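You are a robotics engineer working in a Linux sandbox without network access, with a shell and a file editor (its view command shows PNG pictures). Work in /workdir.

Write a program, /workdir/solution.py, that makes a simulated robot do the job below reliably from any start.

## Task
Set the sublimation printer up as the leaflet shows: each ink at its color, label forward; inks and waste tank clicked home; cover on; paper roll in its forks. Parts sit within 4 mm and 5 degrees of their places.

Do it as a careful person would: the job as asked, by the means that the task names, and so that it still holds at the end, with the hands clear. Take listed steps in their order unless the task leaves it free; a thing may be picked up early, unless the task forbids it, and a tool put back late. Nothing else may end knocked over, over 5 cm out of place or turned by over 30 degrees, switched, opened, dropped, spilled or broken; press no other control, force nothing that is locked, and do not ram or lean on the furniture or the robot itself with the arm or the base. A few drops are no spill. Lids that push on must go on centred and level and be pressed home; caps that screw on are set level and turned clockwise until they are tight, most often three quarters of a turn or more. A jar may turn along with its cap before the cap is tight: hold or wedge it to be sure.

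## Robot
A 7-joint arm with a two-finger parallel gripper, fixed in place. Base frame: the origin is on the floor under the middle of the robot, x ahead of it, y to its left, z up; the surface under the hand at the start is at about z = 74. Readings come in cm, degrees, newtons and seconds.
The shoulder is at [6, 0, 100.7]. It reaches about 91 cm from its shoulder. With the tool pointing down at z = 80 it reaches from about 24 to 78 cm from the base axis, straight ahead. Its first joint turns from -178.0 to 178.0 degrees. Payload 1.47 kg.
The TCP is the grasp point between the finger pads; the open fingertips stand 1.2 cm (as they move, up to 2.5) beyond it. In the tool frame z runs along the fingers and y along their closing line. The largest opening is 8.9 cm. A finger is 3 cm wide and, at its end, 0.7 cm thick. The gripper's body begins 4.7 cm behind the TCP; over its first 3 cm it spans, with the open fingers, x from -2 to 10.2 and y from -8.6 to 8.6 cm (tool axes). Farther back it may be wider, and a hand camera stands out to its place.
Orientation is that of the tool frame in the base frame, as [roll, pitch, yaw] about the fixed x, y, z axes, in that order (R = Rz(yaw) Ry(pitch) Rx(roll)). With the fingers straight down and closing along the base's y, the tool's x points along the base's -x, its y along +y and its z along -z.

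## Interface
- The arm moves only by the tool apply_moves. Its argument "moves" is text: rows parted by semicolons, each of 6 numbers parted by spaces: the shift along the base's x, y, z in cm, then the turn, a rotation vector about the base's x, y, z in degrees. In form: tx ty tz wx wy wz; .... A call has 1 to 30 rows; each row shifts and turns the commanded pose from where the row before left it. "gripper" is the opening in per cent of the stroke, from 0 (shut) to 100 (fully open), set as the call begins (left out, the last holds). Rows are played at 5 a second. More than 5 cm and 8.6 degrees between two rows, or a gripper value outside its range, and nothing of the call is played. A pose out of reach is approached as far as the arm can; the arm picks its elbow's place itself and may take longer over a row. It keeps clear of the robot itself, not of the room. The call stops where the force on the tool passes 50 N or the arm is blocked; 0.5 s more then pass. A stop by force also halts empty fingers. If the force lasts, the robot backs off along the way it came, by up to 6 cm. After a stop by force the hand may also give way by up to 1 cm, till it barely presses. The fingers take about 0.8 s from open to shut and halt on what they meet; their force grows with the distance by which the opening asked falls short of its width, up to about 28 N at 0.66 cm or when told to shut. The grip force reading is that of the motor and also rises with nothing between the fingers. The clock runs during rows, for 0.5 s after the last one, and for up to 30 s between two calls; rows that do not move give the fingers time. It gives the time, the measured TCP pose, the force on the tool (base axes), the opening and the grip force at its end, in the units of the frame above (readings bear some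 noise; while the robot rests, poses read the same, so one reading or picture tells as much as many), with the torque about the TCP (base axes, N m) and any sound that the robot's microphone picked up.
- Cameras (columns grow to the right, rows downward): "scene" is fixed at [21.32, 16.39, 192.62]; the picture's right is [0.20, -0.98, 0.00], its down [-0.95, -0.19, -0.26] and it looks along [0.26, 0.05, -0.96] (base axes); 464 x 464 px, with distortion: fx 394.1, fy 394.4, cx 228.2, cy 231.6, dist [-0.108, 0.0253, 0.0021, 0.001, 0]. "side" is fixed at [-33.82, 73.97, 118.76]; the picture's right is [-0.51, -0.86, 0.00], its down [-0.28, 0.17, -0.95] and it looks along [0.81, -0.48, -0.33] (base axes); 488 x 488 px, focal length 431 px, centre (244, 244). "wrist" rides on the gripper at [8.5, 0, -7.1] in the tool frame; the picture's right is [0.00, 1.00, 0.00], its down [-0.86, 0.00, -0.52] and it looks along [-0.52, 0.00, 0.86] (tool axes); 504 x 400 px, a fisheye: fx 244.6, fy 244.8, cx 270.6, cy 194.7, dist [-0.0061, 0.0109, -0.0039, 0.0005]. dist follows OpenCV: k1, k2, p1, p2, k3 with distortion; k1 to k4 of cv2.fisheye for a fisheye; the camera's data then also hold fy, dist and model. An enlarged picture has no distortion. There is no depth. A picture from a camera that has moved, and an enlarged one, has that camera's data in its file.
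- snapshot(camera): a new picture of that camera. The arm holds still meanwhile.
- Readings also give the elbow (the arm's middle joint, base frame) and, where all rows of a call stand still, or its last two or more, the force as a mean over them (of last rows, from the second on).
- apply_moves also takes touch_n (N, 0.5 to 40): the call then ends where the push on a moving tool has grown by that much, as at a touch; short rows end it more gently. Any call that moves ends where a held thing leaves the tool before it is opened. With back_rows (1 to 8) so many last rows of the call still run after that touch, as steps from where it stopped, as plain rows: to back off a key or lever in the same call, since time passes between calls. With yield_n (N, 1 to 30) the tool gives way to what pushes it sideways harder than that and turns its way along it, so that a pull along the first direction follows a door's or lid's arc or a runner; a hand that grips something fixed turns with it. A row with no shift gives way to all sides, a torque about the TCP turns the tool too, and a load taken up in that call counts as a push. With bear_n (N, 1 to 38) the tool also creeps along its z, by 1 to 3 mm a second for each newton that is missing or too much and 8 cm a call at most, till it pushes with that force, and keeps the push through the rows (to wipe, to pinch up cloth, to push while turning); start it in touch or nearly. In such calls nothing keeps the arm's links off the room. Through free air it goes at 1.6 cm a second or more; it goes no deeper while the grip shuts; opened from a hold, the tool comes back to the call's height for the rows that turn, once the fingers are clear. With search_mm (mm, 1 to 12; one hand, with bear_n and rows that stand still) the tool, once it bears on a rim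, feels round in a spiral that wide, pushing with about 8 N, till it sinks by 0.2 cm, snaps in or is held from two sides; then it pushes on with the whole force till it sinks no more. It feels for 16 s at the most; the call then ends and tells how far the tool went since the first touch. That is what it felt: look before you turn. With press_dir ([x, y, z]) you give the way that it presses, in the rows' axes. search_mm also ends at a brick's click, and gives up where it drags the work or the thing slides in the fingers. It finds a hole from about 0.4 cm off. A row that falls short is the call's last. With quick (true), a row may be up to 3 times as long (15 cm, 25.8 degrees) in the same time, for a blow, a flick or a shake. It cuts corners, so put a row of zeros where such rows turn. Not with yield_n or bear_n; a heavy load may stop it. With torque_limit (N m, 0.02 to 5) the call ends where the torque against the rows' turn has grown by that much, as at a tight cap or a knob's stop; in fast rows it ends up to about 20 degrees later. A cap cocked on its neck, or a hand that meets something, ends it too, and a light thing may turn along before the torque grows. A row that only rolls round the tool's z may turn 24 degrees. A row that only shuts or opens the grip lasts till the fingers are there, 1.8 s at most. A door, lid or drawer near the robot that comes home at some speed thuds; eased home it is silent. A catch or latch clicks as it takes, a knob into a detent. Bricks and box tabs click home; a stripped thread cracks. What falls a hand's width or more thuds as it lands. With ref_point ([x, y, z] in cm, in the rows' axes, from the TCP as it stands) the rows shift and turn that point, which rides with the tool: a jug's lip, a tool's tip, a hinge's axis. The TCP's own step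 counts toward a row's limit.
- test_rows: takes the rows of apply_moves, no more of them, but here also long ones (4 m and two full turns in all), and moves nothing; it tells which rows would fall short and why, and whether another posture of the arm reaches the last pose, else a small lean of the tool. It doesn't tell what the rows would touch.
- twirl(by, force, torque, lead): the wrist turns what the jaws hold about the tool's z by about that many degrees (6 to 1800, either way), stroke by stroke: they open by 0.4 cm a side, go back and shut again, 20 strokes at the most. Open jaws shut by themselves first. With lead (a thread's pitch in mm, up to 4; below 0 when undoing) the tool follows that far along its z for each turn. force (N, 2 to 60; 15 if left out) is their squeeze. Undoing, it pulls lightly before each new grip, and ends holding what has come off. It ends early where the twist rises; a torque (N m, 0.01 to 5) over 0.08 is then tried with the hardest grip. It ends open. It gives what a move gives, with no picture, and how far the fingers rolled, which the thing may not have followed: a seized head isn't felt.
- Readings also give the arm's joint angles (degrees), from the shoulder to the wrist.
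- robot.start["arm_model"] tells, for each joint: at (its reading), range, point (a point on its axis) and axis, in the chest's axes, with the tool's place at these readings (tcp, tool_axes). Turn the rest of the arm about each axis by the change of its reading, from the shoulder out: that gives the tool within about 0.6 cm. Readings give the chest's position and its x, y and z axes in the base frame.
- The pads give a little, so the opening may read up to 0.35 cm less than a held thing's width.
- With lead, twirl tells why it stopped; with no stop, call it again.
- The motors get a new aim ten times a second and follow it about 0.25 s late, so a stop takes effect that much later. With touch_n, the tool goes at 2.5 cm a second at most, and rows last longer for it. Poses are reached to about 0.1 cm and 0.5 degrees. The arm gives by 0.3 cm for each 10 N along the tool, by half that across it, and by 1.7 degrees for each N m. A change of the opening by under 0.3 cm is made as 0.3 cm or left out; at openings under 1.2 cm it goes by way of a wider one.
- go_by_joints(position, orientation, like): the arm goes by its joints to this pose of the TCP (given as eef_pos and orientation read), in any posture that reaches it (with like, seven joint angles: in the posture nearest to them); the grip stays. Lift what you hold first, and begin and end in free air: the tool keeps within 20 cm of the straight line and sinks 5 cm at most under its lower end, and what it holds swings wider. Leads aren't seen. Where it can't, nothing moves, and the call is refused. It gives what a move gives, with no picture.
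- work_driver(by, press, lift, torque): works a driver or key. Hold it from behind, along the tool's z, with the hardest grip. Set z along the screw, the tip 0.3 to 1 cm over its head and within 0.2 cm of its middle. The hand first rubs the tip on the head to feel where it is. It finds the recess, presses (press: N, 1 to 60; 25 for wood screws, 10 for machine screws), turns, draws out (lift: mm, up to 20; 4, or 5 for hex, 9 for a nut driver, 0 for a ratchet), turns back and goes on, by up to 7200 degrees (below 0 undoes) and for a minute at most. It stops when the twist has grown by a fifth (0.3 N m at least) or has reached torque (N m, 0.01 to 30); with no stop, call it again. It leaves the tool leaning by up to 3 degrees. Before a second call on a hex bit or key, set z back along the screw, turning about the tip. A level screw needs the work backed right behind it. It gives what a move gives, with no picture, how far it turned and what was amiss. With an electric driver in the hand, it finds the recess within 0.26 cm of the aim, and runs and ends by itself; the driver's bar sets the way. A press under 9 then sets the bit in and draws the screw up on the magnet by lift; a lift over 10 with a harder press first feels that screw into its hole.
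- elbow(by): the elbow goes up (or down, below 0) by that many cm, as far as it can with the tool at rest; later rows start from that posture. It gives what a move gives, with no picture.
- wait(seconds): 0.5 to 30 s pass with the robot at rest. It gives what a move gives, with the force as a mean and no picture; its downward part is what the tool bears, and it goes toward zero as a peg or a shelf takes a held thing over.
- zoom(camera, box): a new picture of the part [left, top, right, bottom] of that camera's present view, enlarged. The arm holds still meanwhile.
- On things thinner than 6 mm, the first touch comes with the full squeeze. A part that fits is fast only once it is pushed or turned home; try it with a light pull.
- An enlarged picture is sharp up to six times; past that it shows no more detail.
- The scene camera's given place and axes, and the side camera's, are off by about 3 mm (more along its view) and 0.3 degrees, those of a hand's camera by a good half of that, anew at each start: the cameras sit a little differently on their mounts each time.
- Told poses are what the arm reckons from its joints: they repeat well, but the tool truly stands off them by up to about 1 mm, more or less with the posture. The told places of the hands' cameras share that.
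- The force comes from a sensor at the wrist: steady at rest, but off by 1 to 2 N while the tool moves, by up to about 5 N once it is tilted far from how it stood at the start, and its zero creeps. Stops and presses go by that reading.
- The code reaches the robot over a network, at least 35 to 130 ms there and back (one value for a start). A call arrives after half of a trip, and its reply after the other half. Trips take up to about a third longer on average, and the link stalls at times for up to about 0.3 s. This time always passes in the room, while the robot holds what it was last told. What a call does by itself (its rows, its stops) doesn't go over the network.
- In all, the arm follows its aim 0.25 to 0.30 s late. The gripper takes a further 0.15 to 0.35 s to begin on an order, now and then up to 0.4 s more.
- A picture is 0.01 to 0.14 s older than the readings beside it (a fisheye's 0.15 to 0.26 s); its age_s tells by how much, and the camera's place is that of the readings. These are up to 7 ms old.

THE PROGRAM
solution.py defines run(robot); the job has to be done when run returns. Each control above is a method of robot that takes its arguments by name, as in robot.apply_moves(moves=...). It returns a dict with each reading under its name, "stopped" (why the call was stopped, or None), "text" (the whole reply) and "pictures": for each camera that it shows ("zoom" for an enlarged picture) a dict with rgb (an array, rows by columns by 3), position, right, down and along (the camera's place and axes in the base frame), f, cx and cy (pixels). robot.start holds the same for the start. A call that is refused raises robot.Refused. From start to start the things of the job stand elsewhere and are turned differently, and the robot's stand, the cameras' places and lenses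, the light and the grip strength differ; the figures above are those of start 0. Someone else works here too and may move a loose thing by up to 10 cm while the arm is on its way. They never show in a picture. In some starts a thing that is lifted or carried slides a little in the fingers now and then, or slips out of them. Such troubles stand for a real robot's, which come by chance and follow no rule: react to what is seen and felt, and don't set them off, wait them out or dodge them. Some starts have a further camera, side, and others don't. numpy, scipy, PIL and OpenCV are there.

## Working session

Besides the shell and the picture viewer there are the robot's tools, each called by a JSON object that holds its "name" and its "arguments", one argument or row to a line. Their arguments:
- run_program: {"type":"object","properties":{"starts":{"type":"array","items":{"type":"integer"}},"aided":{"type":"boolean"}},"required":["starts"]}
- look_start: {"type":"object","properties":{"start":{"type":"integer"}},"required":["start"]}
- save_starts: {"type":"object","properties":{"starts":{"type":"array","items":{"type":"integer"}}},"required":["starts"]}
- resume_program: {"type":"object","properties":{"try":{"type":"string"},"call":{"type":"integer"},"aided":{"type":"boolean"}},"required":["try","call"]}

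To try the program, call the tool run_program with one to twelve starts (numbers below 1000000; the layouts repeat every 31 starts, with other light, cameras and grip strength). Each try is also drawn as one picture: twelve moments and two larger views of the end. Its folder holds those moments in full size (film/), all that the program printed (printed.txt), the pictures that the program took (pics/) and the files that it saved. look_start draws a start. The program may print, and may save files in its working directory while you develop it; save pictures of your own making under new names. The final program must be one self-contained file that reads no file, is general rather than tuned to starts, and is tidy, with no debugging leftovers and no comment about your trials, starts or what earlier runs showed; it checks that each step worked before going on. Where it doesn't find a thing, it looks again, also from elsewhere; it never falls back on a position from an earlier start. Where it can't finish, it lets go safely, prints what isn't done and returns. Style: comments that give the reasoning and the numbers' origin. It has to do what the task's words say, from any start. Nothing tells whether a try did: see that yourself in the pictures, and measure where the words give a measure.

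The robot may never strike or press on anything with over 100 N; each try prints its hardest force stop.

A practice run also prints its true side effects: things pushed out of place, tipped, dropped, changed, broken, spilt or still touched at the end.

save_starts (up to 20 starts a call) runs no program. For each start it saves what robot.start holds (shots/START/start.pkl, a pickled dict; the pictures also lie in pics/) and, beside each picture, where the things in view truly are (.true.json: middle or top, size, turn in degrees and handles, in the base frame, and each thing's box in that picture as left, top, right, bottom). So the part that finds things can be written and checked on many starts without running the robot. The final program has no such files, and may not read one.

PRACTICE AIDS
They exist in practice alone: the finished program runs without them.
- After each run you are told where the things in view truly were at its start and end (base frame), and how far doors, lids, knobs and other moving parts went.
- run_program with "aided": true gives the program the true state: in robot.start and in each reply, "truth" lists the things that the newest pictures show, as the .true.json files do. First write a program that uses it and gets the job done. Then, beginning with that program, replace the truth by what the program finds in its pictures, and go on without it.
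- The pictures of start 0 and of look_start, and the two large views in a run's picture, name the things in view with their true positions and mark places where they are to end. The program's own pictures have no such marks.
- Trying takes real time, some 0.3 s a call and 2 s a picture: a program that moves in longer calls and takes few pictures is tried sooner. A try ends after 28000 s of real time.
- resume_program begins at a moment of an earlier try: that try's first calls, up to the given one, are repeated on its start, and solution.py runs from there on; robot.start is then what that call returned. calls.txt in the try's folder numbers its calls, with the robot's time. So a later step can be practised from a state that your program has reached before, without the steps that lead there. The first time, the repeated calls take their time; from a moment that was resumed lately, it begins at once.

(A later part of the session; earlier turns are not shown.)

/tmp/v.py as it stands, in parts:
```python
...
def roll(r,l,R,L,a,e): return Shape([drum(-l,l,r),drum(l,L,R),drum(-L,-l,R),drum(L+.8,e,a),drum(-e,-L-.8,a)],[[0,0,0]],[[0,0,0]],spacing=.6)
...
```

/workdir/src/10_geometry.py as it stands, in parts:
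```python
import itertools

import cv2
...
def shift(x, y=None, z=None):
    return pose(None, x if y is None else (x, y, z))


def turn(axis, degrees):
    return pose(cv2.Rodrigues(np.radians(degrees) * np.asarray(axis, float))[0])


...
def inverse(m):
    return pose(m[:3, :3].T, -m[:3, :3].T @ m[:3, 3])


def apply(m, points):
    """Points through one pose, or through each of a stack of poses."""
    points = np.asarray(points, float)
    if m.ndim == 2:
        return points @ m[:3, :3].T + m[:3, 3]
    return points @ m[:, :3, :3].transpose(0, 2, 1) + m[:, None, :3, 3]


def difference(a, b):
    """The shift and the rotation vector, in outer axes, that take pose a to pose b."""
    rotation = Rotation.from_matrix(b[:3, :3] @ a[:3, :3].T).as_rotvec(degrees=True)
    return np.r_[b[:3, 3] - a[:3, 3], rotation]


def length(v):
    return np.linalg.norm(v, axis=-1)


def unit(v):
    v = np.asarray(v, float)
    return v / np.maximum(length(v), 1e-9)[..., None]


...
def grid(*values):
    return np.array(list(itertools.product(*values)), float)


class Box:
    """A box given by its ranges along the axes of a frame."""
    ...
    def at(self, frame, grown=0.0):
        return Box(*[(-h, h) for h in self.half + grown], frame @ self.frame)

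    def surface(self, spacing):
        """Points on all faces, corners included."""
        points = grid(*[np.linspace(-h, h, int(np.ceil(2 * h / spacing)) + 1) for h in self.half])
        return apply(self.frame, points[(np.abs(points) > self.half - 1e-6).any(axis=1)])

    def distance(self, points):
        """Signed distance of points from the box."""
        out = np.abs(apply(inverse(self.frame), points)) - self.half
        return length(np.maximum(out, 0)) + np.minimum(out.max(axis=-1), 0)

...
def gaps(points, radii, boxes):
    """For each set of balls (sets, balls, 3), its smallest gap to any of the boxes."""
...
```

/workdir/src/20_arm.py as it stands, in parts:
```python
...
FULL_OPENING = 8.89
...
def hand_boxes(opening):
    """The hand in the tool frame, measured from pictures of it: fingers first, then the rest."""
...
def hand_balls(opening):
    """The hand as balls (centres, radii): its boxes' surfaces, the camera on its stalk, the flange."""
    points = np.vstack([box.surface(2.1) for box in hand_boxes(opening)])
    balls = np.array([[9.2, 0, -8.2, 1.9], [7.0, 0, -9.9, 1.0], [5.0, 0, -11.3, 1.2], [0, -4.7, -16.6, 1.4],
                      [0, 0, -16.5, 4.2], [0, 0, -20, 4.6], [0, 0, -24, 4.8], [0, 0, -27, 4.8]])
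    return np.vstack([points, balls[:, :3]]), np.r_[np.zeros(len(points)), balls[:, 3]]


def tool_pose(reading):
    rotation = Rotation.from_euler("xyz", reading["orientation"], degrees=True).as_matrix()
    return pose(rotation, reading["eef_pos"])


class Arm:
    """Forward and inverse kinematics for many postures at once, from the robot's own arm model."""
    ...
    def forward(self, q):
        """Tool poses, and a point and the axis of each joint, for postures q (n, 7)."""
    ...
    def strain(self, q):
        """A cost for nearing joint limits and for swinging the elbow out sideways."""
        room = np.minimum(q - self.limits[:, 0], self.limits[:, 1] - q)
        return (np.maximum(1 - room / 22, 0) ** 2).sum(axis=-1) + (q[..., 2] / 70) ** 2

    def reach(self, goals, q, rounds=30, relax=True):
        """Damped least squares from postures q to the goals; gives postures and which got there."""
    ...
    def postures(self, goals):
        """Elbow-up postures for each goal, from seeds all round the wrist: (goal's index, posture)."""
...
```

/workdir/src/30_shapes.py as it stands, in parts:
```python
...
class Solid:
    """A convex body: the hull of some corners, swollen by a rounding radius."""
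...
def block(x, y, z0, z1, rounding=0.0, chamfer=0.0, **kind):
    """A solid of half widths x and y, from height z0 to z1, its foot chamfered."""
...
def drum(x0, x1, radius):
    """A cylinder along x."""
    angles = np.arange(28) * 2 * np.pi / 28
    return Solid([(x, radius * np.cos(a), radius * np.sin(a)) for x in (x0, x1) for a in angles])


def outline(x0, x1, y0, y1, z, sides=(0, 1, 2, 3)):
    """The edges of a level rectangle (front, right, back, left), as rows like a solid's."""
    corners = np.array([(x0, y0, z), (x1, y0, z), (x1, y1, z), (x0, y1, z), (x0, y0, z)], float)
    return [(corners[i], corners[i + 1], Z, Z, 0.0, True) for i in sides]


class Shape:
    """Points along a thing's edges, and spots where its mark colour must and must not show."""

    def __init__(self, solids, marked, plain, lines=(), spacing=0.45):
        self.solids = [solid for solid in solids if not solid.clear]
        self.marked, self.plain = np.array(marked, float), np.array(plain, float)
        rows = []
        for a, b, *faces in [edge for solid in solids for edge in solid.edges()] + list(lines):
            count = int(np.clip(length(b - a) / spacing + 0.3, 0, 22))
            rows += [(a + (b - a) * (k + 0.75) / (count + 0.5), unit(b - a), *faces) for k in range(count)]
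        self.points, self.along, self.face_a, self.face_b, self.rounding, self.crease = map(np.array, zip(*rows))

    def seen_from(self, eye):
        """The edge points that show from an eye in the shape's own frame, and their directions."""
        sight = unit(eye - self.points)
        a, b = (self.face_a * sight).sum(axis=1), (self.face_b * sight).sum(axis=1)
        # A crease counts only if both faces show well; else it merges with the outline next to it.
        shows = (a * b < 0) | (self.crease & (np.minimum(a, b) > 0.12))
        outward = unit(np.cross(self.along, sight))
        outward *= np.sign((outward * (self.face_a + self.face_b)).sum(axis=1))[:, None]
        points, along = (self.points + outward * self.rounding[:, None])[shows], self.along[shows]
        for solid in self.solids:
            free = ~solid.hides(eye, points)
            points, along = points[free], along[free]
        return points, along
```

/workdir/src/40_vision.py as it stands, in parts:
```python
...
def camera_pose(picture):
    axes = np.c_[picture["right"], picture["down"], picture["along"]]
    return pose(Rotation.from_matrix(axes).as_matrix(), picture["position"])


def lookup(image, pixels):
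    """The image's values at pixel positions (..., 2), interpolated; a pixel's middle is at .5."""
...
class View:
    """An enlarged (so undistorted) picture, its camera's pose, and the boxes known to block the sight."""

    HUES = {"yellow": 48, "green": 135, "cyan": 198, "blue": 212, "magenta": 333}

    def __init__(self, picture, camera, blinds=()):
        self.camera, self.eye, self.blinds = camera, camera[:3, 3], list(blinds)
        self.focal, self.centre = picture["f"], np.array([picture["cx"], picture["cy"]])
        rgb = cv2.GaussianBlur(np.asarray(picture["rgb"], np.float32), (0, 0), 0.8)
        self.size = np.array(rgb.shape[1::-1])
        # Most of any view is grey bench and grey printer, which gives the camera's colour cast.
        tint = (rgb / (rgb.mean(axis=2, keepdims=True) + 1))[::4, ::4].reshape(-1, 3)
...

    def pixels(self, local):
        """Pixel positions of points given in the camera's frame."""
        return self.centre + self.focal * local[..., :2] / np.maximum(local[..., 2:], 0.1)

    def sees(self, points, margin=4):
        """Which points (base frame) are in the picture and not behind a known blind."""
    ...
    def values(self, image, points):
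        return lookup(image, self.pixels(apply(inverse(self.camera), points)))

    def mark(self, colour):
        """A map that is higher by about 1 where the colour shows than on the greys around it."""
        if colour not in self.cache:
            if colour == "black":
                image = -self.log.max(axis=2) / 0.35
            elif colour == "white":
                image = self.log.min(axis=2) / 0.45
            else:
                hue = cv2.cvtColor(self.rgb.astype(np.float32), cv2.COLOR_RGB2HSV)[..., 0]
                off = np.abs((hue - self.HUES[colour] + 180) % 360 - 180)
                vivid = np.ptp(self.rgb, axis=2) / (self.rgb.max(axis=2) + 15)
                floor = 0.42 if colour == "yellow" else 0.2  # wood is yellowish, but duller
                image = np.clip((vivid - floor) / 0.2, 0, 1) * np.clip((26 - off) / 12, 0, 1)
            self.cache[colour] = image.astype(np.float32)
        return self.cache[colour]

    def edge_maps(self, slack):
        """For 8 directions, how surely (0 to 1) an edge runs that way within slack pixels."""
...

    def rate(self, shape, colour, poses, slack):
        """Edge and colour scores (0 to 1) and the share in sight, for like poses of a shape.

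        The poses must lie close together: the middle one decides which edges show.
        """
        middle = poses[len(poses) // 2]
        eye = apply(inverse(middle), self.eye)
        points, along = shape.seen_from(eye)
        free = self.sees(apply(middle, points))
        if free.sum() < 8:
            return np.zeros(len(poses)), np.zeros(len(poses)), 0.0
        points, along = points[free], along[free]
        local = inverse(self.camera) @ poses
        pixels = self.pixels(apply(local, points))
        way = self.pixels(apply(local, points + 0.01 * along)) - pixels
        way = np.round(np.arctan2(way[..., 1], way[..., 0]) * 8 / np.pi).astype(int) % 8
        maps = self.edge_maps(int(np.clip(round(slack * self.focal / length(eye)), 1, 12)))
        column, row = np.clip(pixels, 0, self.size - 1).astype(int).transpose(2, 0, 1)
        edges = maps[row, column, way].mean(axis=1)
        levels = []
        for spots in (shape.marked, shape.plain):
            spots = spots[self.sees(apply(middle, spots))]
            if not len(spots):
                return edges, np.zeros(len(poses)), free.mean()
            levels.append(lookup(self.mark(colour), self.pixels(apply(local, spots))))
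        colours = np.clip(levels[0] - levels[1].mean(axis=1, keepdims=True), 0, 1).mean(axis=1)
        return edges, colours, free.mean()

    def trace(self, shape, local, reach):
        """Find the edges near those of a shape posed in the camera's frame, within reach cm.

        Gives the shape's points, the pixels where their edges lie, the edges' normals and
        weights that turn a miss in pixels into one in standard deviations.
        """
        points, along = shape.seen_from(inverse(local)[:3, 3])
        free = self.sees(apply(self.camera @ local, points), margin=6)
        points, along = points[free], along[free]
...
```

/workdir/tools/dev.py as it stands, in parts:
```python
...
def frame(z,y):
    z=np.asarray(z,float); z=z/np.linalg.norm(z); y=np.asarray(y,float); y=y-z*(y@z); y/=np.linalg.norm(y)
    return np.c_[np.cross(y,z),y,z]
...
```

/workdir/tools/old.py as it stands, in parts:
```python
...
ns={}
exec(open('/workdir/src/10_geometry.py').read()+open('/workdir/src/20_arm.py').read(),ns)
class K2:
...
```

View /tmp/a.png

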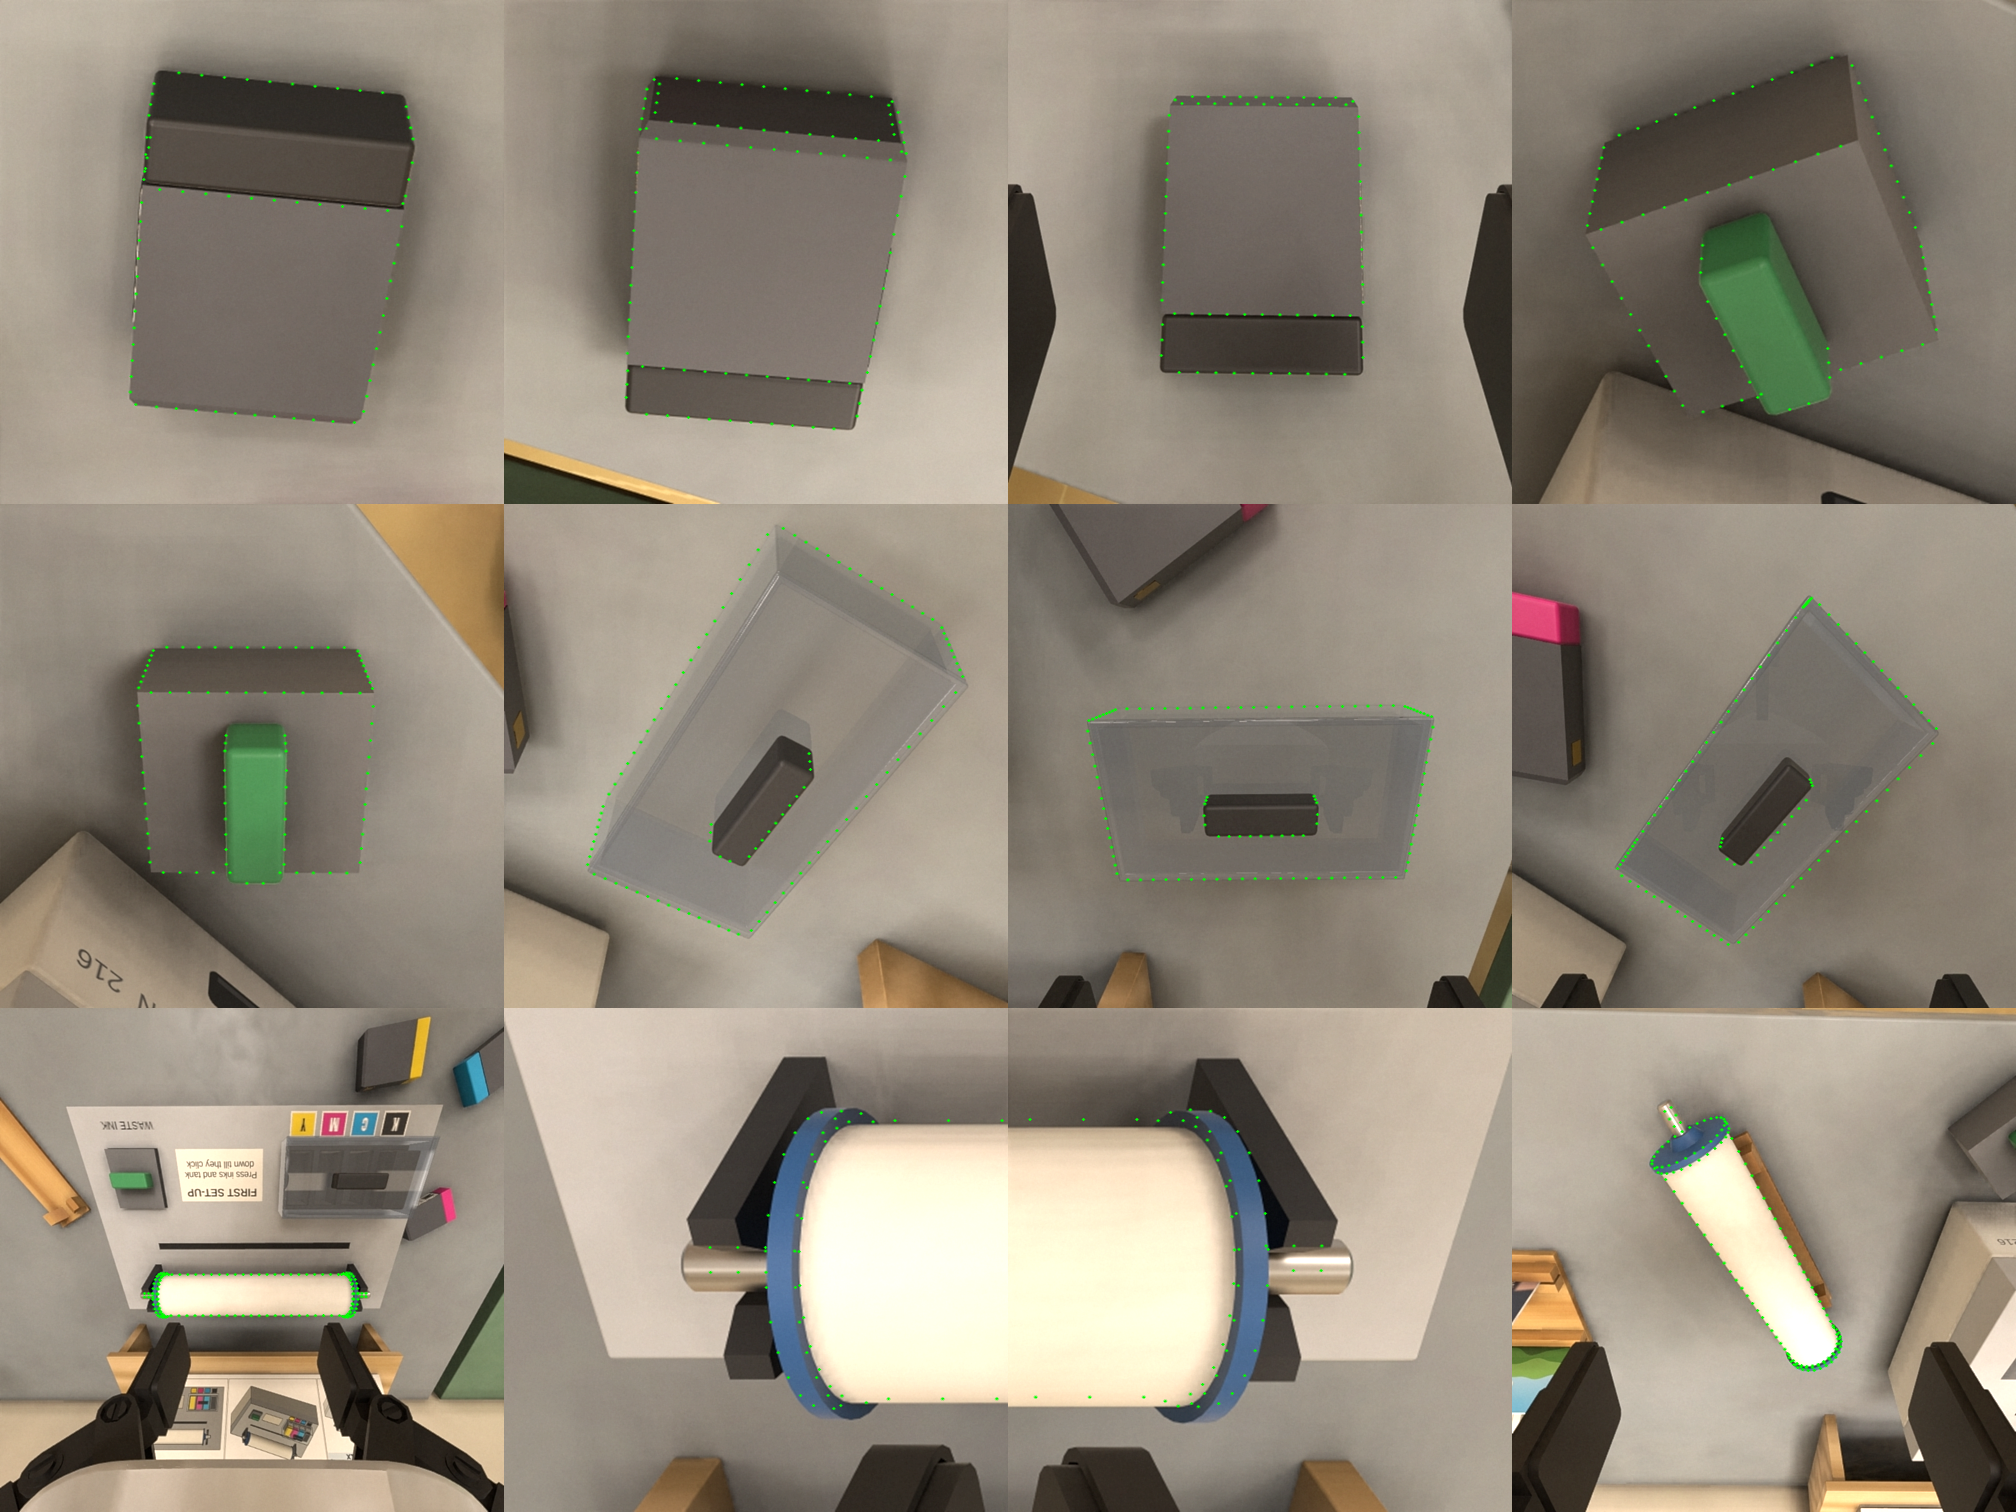

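```bash
cd /workdir; python3 - <<'E'
import re
s=open('src/30_shapes.py').read()
s=s.replace('''class Shape:
    """Points along a thing's edges, and spots where its mark colour must and must not show."""
''','''def spots(points, normal=(0, 0, 0)):
    """Rows of a point and the way its surface faces; with no normal it counts from all sides."""
    return np.c_[points, np.tile(normal, (len(points), 1))]


def skin(x, y, z0, z1):
    """Spots on the sides and the top of a block, a little in from its edges."""
    xs, ys, zs = (np.linspace(a + 0.35, b - 0.35, 1 if b - a < 1.9 else 3) if b - a >= 1.9 else [(a + b) / 2]
                  for a, b in ((-x, x), (-y, y), (z0, z1)))
    return np.vstack([spots(grid(xs, ys, [z1]), Z)] + [spots(grid([s * x], ys, zs), s * X) for s in (1, -1)]
                     + [spots(grid(xs, [s * y], zs), s * Y) for s in (1, -1)])


class Shape:
    """Points along a thing's edges, and spots where its mark colour must and must not show."""
''')
s=s.replace("np.linspace(a + 0.35, b - 0.35, 1 if b - a < 1.9 else 3) if b - a >= 1.9","np.linspace(a + 0.4, b - 0.4, 3) if b - a > 1.9")
s=s.replace("self.marked, self.plain = np.array(marked, float), np.array(plain, float)","self.marked, self.plain = marked, plain")
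open('src/30_shapes.py','w').write(s)
s=open('src/40_vision.py').read()
a=s.index('    def rate(self'); b=s.index('    def trace(self')
s=s[:a]+'''    def rate_colour(self, shape, colour, poses, careful=False):
        """For each pose, how much more (0 to 1) the colour shows on the shape's mark than off it."""
        local = inverse(self.camera) @ poses
        levels = []
        for rows in (shape.marked, shape.plain):
            points = apply(local, rows[:, :3])
            facing = -((rows[:, 3:] @ local[:, :3, :3].transpose(0, 2, 1)) * unit(points)).sum(axis=2)
            weight = np.where(rows[:, 3:].any(axis=1), np.maximum(facing - 0.15, 0), 0.5)
            if careful:
                weight = weight * self.sees(apply(poses[len(poses) // 2], rows[:, :3]))
            levels.append((lookup(self.mark(colour), self.pixels(points)), weight))
        (marked, on), (plain, off) = levels
        ground = (plain * off).sum(axis=1, keepdims=True) / (off.sum(axis=1, keepdims=True) + 1e-6)
        return (np.clip(marked - ground, 0, 1) * on).sum(axis=1) / (on.sum(axis=1) + 0.1) * off.any(axis=1)

    def rate_edges(self, shape, poses, slack):
        """For each pose, how well (0 to 1) the shape's edges are met within slack cm; and the share in sight.

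        The poses must lie close together: the middle one decides which edges show.
        """
        middle = poses[len(poses) // 2]
        eye = apply(inverse(middle), self.eye)
        points, along = shape.seen_from(eye)
        free = self.sees(apply(middle, points))
        if free.sum() < 8:
            return np.zeros(len(poses)), 0.0
        points, along = points[free], along[free]
        local = inverse(self.camera) @ poses
        pixels = self.pixels(apply(local, points))
        way = self.pixels(apply(local, points + 0.01 * along)) - pixels
        way = np.round(np.arctan2(way[..., 1], way[..., 0]) * 8 / np.pi).astype(int) % 8
        maps = self.edge_maps(int(np.clip(round(slack * self.focal / length(eye)), 1, 10)))
        column, row = np.clip(pixels, 0, self.size - 1).astype(int).transpose(2, 0, 1)
        return maps[row, column, way].mean(axis=1), free.mean()

'''+s[b:]
s=s.replace('''    def pixels(self, local):''','''    def behind(self, boxes):
        """The same view with more blinds."""
        view = copy.copy(self)
        view.blinds = self.blinds + [box for box in boxes if box.distance(self.eye) > 0]
        return view

    def pixels(self, local):''')
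s=s.replace('''    HUES = {"yellow": 48, "green": 135, "cyan": 198, "blue": 212, "magenta": 333}''','''    # Hue and least saturation of each colour. Wood is yellowish too, but duller and redder.
    HUES = {"yellow": (50, 0.5), "wood": (30, 0.2), "green": (135, 0.2), "cyan": (197, 0.35), "magenta": (333, 0.3)}''')
s=s.replace('''                off = np.abs((hue - self.HUES[colour] + 180) % 360 - 180)
                vivid = np.ptp(self.rgb, axis=2) / (self.rgb.max(axis=2) + 15)
                floor = 0.42 if colour == "yellow" else 0.2  # wood is yellowish, but duller
                image = np.clip((vivid - floor) / 0.2, 0, 1) * np.clip((26 - off) / 12, 0, 1)''','''                wanted, least = self.HUES[colour]
                off = np.abs((hue - wanted + 180) % 360 - 180)
                vivid = np.ptp(self.rgb, axis=2) / (self.rgb.max(axis=2) + 10)
                image = np.clip((vivid - least) / 0.15, 0, 1) * np.clip((22 - off) / 10, 0, 1)''')
s+='''def best_match(view, shape, colour, batches, adjust, slack=0.25, tries=4):
    """The best of many guessed poses, fitted: (score, pose). Each batch holds like poses.

    adjust(guess) fits a guess and gives the pose and the share of its edge points that match.
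    """
    rated = []
    for poses in batches:
        edges, in_sight = view.rate_edges(shape, poses, slack)
        scores = (edges + 0.6 * view.rate_colour(shape, colour, poses, True)) * min(1.0, 0.5 + in_sight)
        rated.append((scores.max(), poses[scores.argmax()]))
    best = (0.0, None)
    for _, guess in sorted(rated, key=lambda pair: -pair[0])[:tries]:
        found, share = adjust(guess)
        best = max(best, (match_score(view, shape, colour, found, share), found), key=lambda pair: pair[0])
    return best


def match_score(view, shape, colour, found, share):
    """0 to 1: edges and colour must both agree, and a glimpse counts less than a full sight."""
    edges, in_sight = view.rate_edges(shape, found[None], 0.08)
    colours = view.rate_colour(shape, colour, found[None], True)[0]
    return (edges[0] + share) / 2 * min(1.0, 0.2 + 1.3 * colours) * min(1.0, 0.45 + 0.8 * in_sight)


def guesses(view, kind, colour, rests, places, count=24):
    """Batches of likely poses of a thing that rests on one of the places, going by its mark's colour."""
    scale = view.focal / max(length(view.eye - places.mean(axis=0)), 1.0)
    image = view.mark(colour)
    blur = min(0.25 * kind.mark_size * scale, 12.0)
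    blobs = cv2.GaussianBlur(image, (0, 0), blur) - cv2.GaussianBlur(image, (0, 0), 5 * blur)
    found = []
    for number, rest in enumerate(rests):
        mark = apply(rest, kind.mark)
        seeds = places + [0, 0, mark[2]]
        strength = view.values(blobs, seeds + [0, 0, 0.4 * kind.mark_size])
        order = np.argsort(-strength)[:min(6000, int((strength > 0.15).sum()))]
        seeds = seeds[order][view.sees(seeds[order] + [0, 0, 0.4 * kind.mark_size])][:1200]
        if not len(seeds):
            continue
        for yaw in np.arange(0, kind.period(rest), kind.yaw_step):
            poses = np.tile(turn(Z, yaw) @ shift(-mark) @ rest, (len(seeds), 1, 1))
            poses[:, :3, 3] += seeds
            scores = view.rate_colour(kind.shape, colour, poses)
            for _ in range(5):  # the best few places for this yaw
                k = scores.argmax()
                if scores[k] < 0.25:
                    break
                found.append((scores[k], number, yaw, seeds[k], poses[k]))
                scores[length(seeds - seeds[k]) < 2.5] = 0
    kept = []
    for entry in sorted(found, key=lambda entry: -entry[0]):
        alike = [k for k in kept if k[1] == entry[1] and length(k[3] - entry[3]) < 3]
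        if len(kept) < count * len(rests) and sum(abs(k[2] - entry[2]) < 45 for k in alike) < 3:
            kept.append(entry)
    steps = grid(*[np.arange(-0.8, 0.81, 0.4)] * 2, [0])
    return [np.array([shift(step) @ entry[4] for step in steps]) for entry in kept]


'''
open('src/40_vision.py','w').write(s)
s=open('src/10_geometry.py').read()
s=s.replace("import itertools\n","import copy\nimport itertools\n")
open('src/10_geometry.py','w').write(s)
E
cat > src/50_things.py <<'E'
# ----------------------------------------------------------------------------
# The printer and its parts. Sizes were measured from pictures of them.
# The printer's frame: origin on the bench under its middle, x to its right, y to its back.
# ----------------------------------------------------------------------------

BENCH_HEIGHT = 74.0  # as the task gives it; the printer's fit corrects it
DECK = 10.7  # the printer's top
RIM = 11.45  # the top of the ink bay's frame
ROW_Y = -5.21  # the slots and the tank's well lie on one line
SLOT_XS = -13.84 + 3.015 * np.arange(4)
WELL_X = 12.53
FORK_Y = 7.22
INK_COLOURS = ("black", "cyan", "magenta", "yellow")

PRINTER_BOXES = [Box((-18, 18), (-11.5, 11.5), (0, DECK)), Box((-15.43, -3.2), (-8.2, -2.2), (DECK, RIM)),
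                 Box((-13, -12), (4.6, 9.8), (DECK, 15.6)), Box((12, 13), (4.6, 9.8), (DECK, 15.6))]

# What the hand keeps out of around the printer: the bench, the next table, the wall, the shelf,
# the leaflet that leans on it, and the next job's things further along the bench.
BENCH = Box((-45, 130), (-24, 46), (-20, 0))
KEEP_OUT = [BENCH, Box((-130, -46), (-36, 46), (-20, 1)), Box((-130, -58), (-36, 46), (0, 12)),
            Box((-130, 130), (45, 70), (-20, 120)), Box((-25.5, 25.5), (22.3, 46), (0, 10.3)),
            Box((-23.5, 23.5), (0, 20), (0, 29.5), shift(0, 23.3, 10) @ turn(X, -23)),
            Box((50.5, 130), (-20, 12), (0, 11)), Box((59, 130), (14, 46), (0, 32))]


class Kind:
    """What is known of one kind of thing, in its own frame: z up as fitted, origin under its middle."""

    def __init__(self, shape, boxes, mark, mark_size, rests, yaw_step=12.0, grips=()):
        self.shape, self.boxes = shape, boxes
        self.mark, self.mark_size = np.array(mark, float), mark_size  # middle and width of its telltale patch
        self.yaw_step = yaw_step
        self.grips = grips  # (box, index of the axis that the fingers close along, cost)
        self.surface = np.vstack([box.surface(2.0) for box in boxes])
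        self.middle = boxes[0].frame[:3, 3]
        # The ways it can lie on a level surface, the usual one first.
        self.rests = [shift(0, 0, -apply(r, self.surface)[:, 2].min()) @ r for r in rests]

    def period(self, rest):
        """All parts look the same turned half round their z, so upright half the yaws are enough."""
        return 180 if abs(rest[2, 2]) > 0.9 and self is not PRINTER else 360


def printer_kind():
    lines = outline(-18, 18, -11.5, 11.5, DECK) + outline(-11.84, 11.84, 1.81, 2.64, DECK)  # top, paper slit
    lines += outline(-0.88, 8.14, -8.0, -2.99, DECK) + outline(9.96, 15.11, -8.08, -2.36, DECK)  # notice, well
    for x in SLOT_XS:
        lines += outline(x - 1.1, x + 1.1, -10.92, -9.11, DECK)  # the colour labels
    bay = Solid(grid((-15.43, -3.2), (-8.2, -2.2), (DECK, RIM)), clear=True)
    dark = np.vstack([grid(np.linspace(-15.2, -3.4, 5), (-8, -5.2, -2.4), [RIM]), grid(np.linspace(-10, 10, 6), [2.22], [DECK])])
    light = np.vstack([grid((-14, -8, -2, 4, 10, 16), (0.3, 4), [DECK]), grid((-17, -1.8, 3, 17), (-9.5, -4), [DECK])])
    return Kind(Shape([bay], spots(dark), spots(light), lines), PRINTER_BOXES, (-9.3, ROW_Y, RIM - 2), 5.0, [np.eye(4)], 3.0)


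def ink_kind():
    """The label is on the narrow side that faces -y."""
    solids = [block(1.1, 2.5, 0, 5.6, chamfer=0.25), block(1.1, 2.5, 5.6, 7.0, rounding=0.12, buried=True)]
    body = skin(1.1, 2.5, 2.5, 5.3)
    around = spots([(0, 3.8, 6.3), (0, -3.8, 6.3), (0, 1.5, 9), (0, -1.5, 9)])
    box = Box((-1.1, 1.1), (-2.5, 2.5), (0, 7))
    return Kind(Shape(solids, skin(1.1, 2.5, 5.6, 7.0), np.vstack([body[body[:, 5] == 0], around])), [box],
                (0, 0, 6.3), 1.6, [turn(Y, -90), turn(X, 90), np.eye(4), turn(X, 180)],
                grips=[(box, 1, 0.0), (box, 0, 0.2), (box, 2, 0.6)])


def handled_kind(body, handle, body_grips, **looks):
    """A block with a handle along x on top: half widths and the height of each one's top."""
    (x, y, deck), (hx, hy, top) = body, handle
    solids = [block(x, y, 0, deck, **looks), block(hx, hy, deck, top, rounding=0.2, buried=True)]
    around = np.vstack([grid((-hx / 2, hx / 2), (-2.2, 2.2), [top - 0.5]), grid((-hx - 1.5, hx + 1.5), [0], [top - 0.5])])
    boxes = [Box((-x, x), (-y, y), (0, deck)), Box((-hx, hx), (-hy, hy), (deck, top))]
    grips = [(boxes[1], 1, 0.0), (boxes[1], 0, 1.2)] + [(boxes[0], axis, 0.9) for axis in body_grips]
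    return Kind(Shape(solids, skin(hx, hy, deck, top), spots(around)), boxes, (0, 0, (deck + top) / 2), 1.5,
                [np.eye(4), turn(X, 90), turn(Y, 90), turn(X, 180)], grips=grips)


def roll_kind():
    """Paper, two flanges and the axle, along x; here the origin is on the axis."""
    solids = [drum(-10.8, 10.8, 2.5), drum(10.8, 11.2, 2.8), drum(-11.2, -10.8, 2.8)]
    around = np.vstack([grid((-8, -3, 3, 8), (-4.2, 4.2), [1]), grid((-12.8, 12.8), (-1.8, 1.8), [0])])
    boxes = [Box((-11.2, 11.2), (-2.7, 2.7), (-2.8, 2.8)), Box((-13.8, 13.8), (-0.5, 0.5), (-0.5, 0.5))]
    return Kind(Shape(solids, spots(grid(np.linspace(-9, 9, 7), (-1.5, 0, 1.5), [0])), spots(around), spacing=0.7),
                boxes, (0, 0, 0), 4.5, [np.eye(4)], 4.0)


def cradle_kind():
    """The roll's wooden cradle: a board with chocks at its ends."""
    around = np.vstack([grid((-6, 0, 6), (-4.5, 4.5), [1]), grid((-11, 11), (-1.5, 1.5), [1])])
    boxes = [Box((-9, 9), (-3, 3), (0, 0.9)), Box((5.5, 9), (-3.2, 3.2), (0, 2.3)), Box((-9, -5.5), (-3.2, 3.2), (0, 2.3))]
    return Kind(Shape([block(9, 3, 0, 0.8)], spots(grid(np.linspace(-8, 8, 5), (-2.2, 0, 2.2), [0.8])), spots(around)),
                boxes, (0, 0, 0), 4.5, [np.eye(4)], 5.0)


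PRINTER, INK, ROLL, CRADLE = printer_kind(), ink_kind(), roll_kind(), cradle_kind()
COVER = handled_kind((6.5, 3.4, 4.3), (2.2, 0.65, 5.9), (1,), clear=True)
TANK = handled_kind((2.5, 2.8, 4.0), (1.75, 0.7, 5.8), (0, 1), chamfer=0.2)


class Part:
    """One thing on the bench, and where it belongs in the printer's frame."""

    def __init__(self, name, kind, colour, home=None, entry=0.0, drops=(0.0,), clicks=False):
        self.name, self.kind, self.colour = name, kind, colour
        self.home = home
        self.entry = entry  # how far above home it first meets the printer
        self.drops = drops  # heights above home at which it may be let go, the best first
        self.clicks = clicks
        self.pose = None  # in the base frame, while it is known
        self.done = False

    def boxes(self, grown=0.0):
        return [] if self.pose is None else [box.at(self.pose, grown) for box in self.kind.boxes]


def job_parts():
    """The parts in the leaflet's order: inks, cover, tank, roll. The inks' homes are read off the labels."""
    inks = [Part(f"{colour} ink", INK, colour, None, 3.85, (1.9, 2.3, 2.7), clicks=True) for colour in INK_COLOURS]
    return inks + [Part("cover", COVER, "black", shift(SLOT_XS.mean(), ROW_Y, DECK), 4.0),
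                   Part("waste tank", TANK, "green", shift(WELL_X, ROW_Y, DECK - 3.2), 3.2, (0.8, 1.4, 2.0), clicks=True),
                   Part("paper roll", ROLL, "white", shift(0, FORK_Y, DECK + 3.5), 2.4)]


E
cat > src/60_robot.py <<'E'
# ----------------------------------------------------------------------------
# Moving the robot and taking pictures.
# ----------------------------------------------------------------------------


class Trouble(Exception):
    """A step didn't work; the part is looked for again and the step repeated."""


STILL = "0 0 0 0 0 0"

# The robot's own stand: its plate, the arm's foot and the pole of the overhead camera.
STAND = [Box((-17, 17), (-16, 22), (0, 74.5)), Box((-1, 13), (-7, 7), (74, 96)), Box((-15, -7), (13, 21), (74, 220))]


class Driver:
    """The robot's controls, with paths checked against a list of obstacles."""

    def __init__(self, robot):
        self.robot, self.reading = robot, robot.start
        self.arm = Arm(robot.start)
        self.cameras = robot.start["pictures"]
        self.mount = inverse(self.tool) @ camera_pose(self.cameras["wrist"])
        self.mount_error = np.eye(4)  # in the tool's frame
        self.scene_error = np.eye(4)  # in the base frame
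        self.load = None  # points on what is held, in the tool's frame

    @property
    def tool(self):
        return tool_pose(self.reading)

    @property
    def joints(self):
        return np.array(self.reading["joint angles"], float)

    @property
    def opening(self):
        return max(self.reading["width"], 0.0)

    def call(self, control, touching=False, **arguments):
        """Run a control that moves. Gives whether it ended at a touch; any other stop is trouble."""
        try:
            self.reading = getattr(self.robot, control)(**arguments)
        except self.robot.Refused as refusal:
            raise Trouble(f"refused: {refusal}") from None
        stopped = self.reading["stopped"]
        if stopped and not (touching and "force on the tool changed" in stopped):
            raise Trouble(stopped)
        return bool(stopped)

    def rows(self, change, step=4.0, settle=0, **options):
        """Change the commanded pose along a straight line, by up to step cm a row."""
        count = int(np.clip(np.ceil(max(length(change[:3]) / step, length(change[3:]) / 7)), 1, 30 - settle))
        row = " ".join(f"{value:.4f}" for value in change / count)
        return self.call("apply_moves", "touch_n" in options, moves=";".join([row] * count + [STILL] * settle), **options)

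    def glide(self, goal, **options):
        return self.rows(difference(self.tool, goal), **options)

    def settle_at(self, goal):
        """Go straight to a pose and take out what is left of the arm's lag."""
        self.glide(goal, settle=2)
        rest = difference(self.tool, goal)
        if length(rest[:3]) > 0.05 or length(rest[3:]) > 0.3:
            self.rows(0.8 * rest, settle=2)

    def set_opening(self, width):
        self.call("apply_moves", moves=STILL, gripper=float(np.clip(100 * width / FULL_OPENING, 0, 100)))

    def clearance(self, q, obstacles, opening, load, with_hand=True):
        """The smallest gap, for each posture, of arm, hand and load to the obstacles and to the robot."""
        tools, points, _ = self.arm.forward(q)
        links = self.arm.links(points)
        least = np.minimum(gaps(links, Arm.LINK_RADII, obstacles + STAND[2:]),
                           gaps(links[:, 4:], Arm.LINK_RADII[4:], STAND[:2]))
        centres, radii = hand_balls(opening)
        sets = [(apply(tools, centres), radii, 3)] + ([] if load is None else [(apply(tools, load), 0.0, 6)])
        for moved, sizes, count in sets:
            others = np.concatenate([points[:, 1:2], links[:, :count]], axis=1)  # links that it could fold onto
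            apart = length(moved[:, ::3, None] - others[:, None]).min(axis=1) - np.r_[9, Arm.LINK_RADII[:count]]
            least = np.minimum(least, np.minimum(apart.min(axis=1), gaps(moved, sizes, STAND + obstacles * with_hand)))
        return least

    def route(self, goal, obstacles):
        """Postures from here to a goal posture: the lowest clear path along the straight line, or None.

        Low and straight keeps what is carried over the bench, should it slip.
        """
        start = self.joints
        t = np.linspace(0, 1, int(np.ceil(np.abs(goal - start).max() / 50)) + 1)[:, None]
        plain = start + t * (goal - start)
        tools = self.arm.forward(plain)[0]
        tools[:, :3, 3] = tools[0, :3, 3] + t * (tools[-1, :3, 3] - tools[0, :3, 3])
        inward = unit((self.arm.shoulder - tools[:, :3, 3]) * [1, 1, 0])
        needed = min(2.0, self.clearance(np.array([start, goal]), obstacles, self.opening, self.load).min() - 0.2)
        options = []
        for rise, pull in ((0, 0), (4, 0), (8, 0), (13, 0), (8, 8), (19, 0), (16, 12), (26, 10), (26, 22)):
            raised = tools.copy()
            raised[:, :3, 3] += rise * Z + pull * inward
            options.append((raised, rise))
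        for raised, rise in options + [(None, lean) for lean in (0, 15, 30, 45)]:
            # The last resort is to go by the joints alone, with the shoulder leant back.
            via = plain - [0, rise, 0, 0, 0, 0, 0] if raised is None else self.arm.reach(raised, plain, 12, False)[0]
            path = np.vstack([start, via if rise else via[1:-1], goal])
            steps = np.abs(np.diff(path, axis=0)).max(axis=1)
            between = np.vstack([np.linspace(a, b, int(s / 3) + 2) for a, b, s in zip(path, path[1:], steps)])
            if steps.max() < 85 and self.clearance(between, obstacles, self.opening, self.load).min() >= needed:
                return path[1:]
        return None

    def travel(self, goal, obstacles):
        """Go to a posture through free air."""
        if np.abs(goal - self.joints).max() < 1:
            return
        path = self.route(goal, obstacles)
        if path is None:
            raise Trouble("no clear path")
        for q, tool in zip(path, self.arm.forward(path)[0]):
            angles = Rotation.from_matrix(tool[:3, :3]).as_euler("xyz", degrees=True)
            self.call("go_by_joints", position=tool[:3, 3].tolist(), orientation=angles.tolist(), like=q.tolist())

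    def effort(self, q, since=None):
        """The cost of a posture, with that of getting there."""
        return self.arm.strain(q) + np.abs(q - (self.joints if since is None else since)).sum(axis=-1) / 900

    def go_to_any(self, tools, costs, obstacles):
        """Go to the cheapest of some tool poses that can be reached with room to spare; gives its index."""
        index, q = self.arm.postures(tools)
        if len(q):
            cost = np.asarray(costs)[index] + self.effort(q)
            cost[self.clearance(q, obstacles, self.opening, self.load) < 2.5] = np.inf
            for k in np.argsort(cost)[:6]:
                if np.isfinite(cost[k]) and self.route(q[k], obstacles) is not None:
                    self.travel(q[k], obstacles)
                    return index[k]
        raise Trouble("no clear posture")

    def arm_boxes(self):
        """Boxes round the arm and the hand as they stand, for what they hide from the overhead camera."""
        tools, points, _ = self.arm.forward(self.joints)
        balls = zip(self.arm.links(points)[0], 0.85 * Arm.LINK_RADII)
        return ([Box(*[(-r, r)] * 3, shift(centre)) for centre, r in balls]
                + [box.at(tools[0], 0.3) for box in hand_boxes(self.opening)] + [Box((-4, 4), (-4, 4), (-28, -15), tools[0])])

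    def zoom(self, camera, points=None):
        """An enlarged picture that takes in the points, or else the whole view."""
        given = self.cameras[camera]
        size = np.array(given["rgb"].shape[1::-1], float)
        low, high = np.zeros(2), size
        if points is not None:
            wrist = camera == "wrist"
            eye = self.tool @ self.mount if wrist else self.scene_error @ camera_pose(given)
            local = apply(inverse(eye), points)
            off = np.arctan2(length(local[:, :2]), local[:, 2])
            # The hand's lens is a fisheye; beyond 55 degrees its enlarged picture is too coarse to use.
            radius = np.minimum(off, 0.96) if wrist else np.tan(np.minimum(off, 1.2))
            pixels = unit(local[:, :2]) * radius[:, None] * given["f"] + [given["cx"], given["cy"]]
            middle = (pixels.min(axis=0) + pixels.max(axis=0)) / 2
            half = np.clip(np.ptp(pixels, axis=0).max() / 2 + 3, size.max() / 12, size.min() / 2)
            middle = np.clip(middle, half, size - half)
            low, high = middle - half, middle + half
        if camera == "wrist":
            self.call("wait", seconds=0.5)  # its picture lags the arm by a quarter of a second
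        picture = self.robot.zoom(camera=camera, box=[float(v) for v in (*low, *high)])["pictures"]["zoom"]
        if camera != "wrist":
            return View(picture, self.scene_error @ camera_pose(picture), self.arm_boxes())
        tool = self.tool
        view = View(picture, tool @ self.mount_error @ inverse(tool) @ camera_pose(picture),
                    [box.at(tool, 0.15) for box in hand_boxes(self.opening)])
        view.tool = tool
        return view


E
cat > solution.py <<'E'
import pickle
exec(''.join(open('/workdir/src/'+f).read() for f in ('10_geometry.py','20_arm.py','30_shapes.py','40_vision.py','50_things.py','60_robot.py')))
def run(robot):
    d=Driver(robot)
    c=camera_pose(d.cameras['scene']); mid=c[:3,3]+c[:3,2]*(74-c[2,3])/c[2,2]
    pts=mid+grid(np.arange(-40,41,8),np.arange(-40,41,8),[4]); pts=pts[length(pts[:,:2]-[6,0])>28]
    q=np.array([[a,-50,0,140,0,50,np.clip(d.joints[6],-150,150)] for a in range(-140,141,10)],float)
    tools,P,_=d.arm.forward(q); print(tools[14].round(1))
    balls=np.concatenate([d.arm.links(P),tools[:,None,:3,3],(tools@shift(0,0,-12))[:,None,:3,3]],1)
    ray=unit(pts-c[:3,3]); v=balls-c[:3,3]; off=length(np.cross(v[:,:,None],ray[None,None]))
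    hid=(off<9).any(1).mean(1); cl=d.clearance(q,[],8.9,None)
    cost=hid*5+d.effort(q)+99*(cl<2); k=cost.argmin(); print(hid.round(2),cl.round(),q[k])
    d.travel(q[k],[Box((-200,200),(-200,200),(0,93))])
    out=[]
    r=robot.zoom(camera='scene',box=[0,0,464,464]); out.append(r['pictures']['zoom'])
    th={t['name']:t for t in r['truth']}; t=th['sublimation printer']; Pr=shift(*t['centre'][:2],74)@turn(Z,t['yaw'])
    z=robot.zoom
    class R:
        Refused=robot.Refused
        def zoom(s,**k):
            r=z(**k); out.append(r['pictures']['zoom']); th.update({t['name']:t for t in r['truth']}); return r
    d.robot=R()
    for x in (-32,0,32):
        for y in (-11,11):
            d.zoom('scene',apply(Pr,[[x+21*np.cos(a),y+17*np.sin(a),2] for a in np.arange(12)*np.pi/6]))
    pickle.dump((out,th,d.arm_boxes() and d.reading),open('tiles.pkl','wb'))
E
```

```text
(no output)
```

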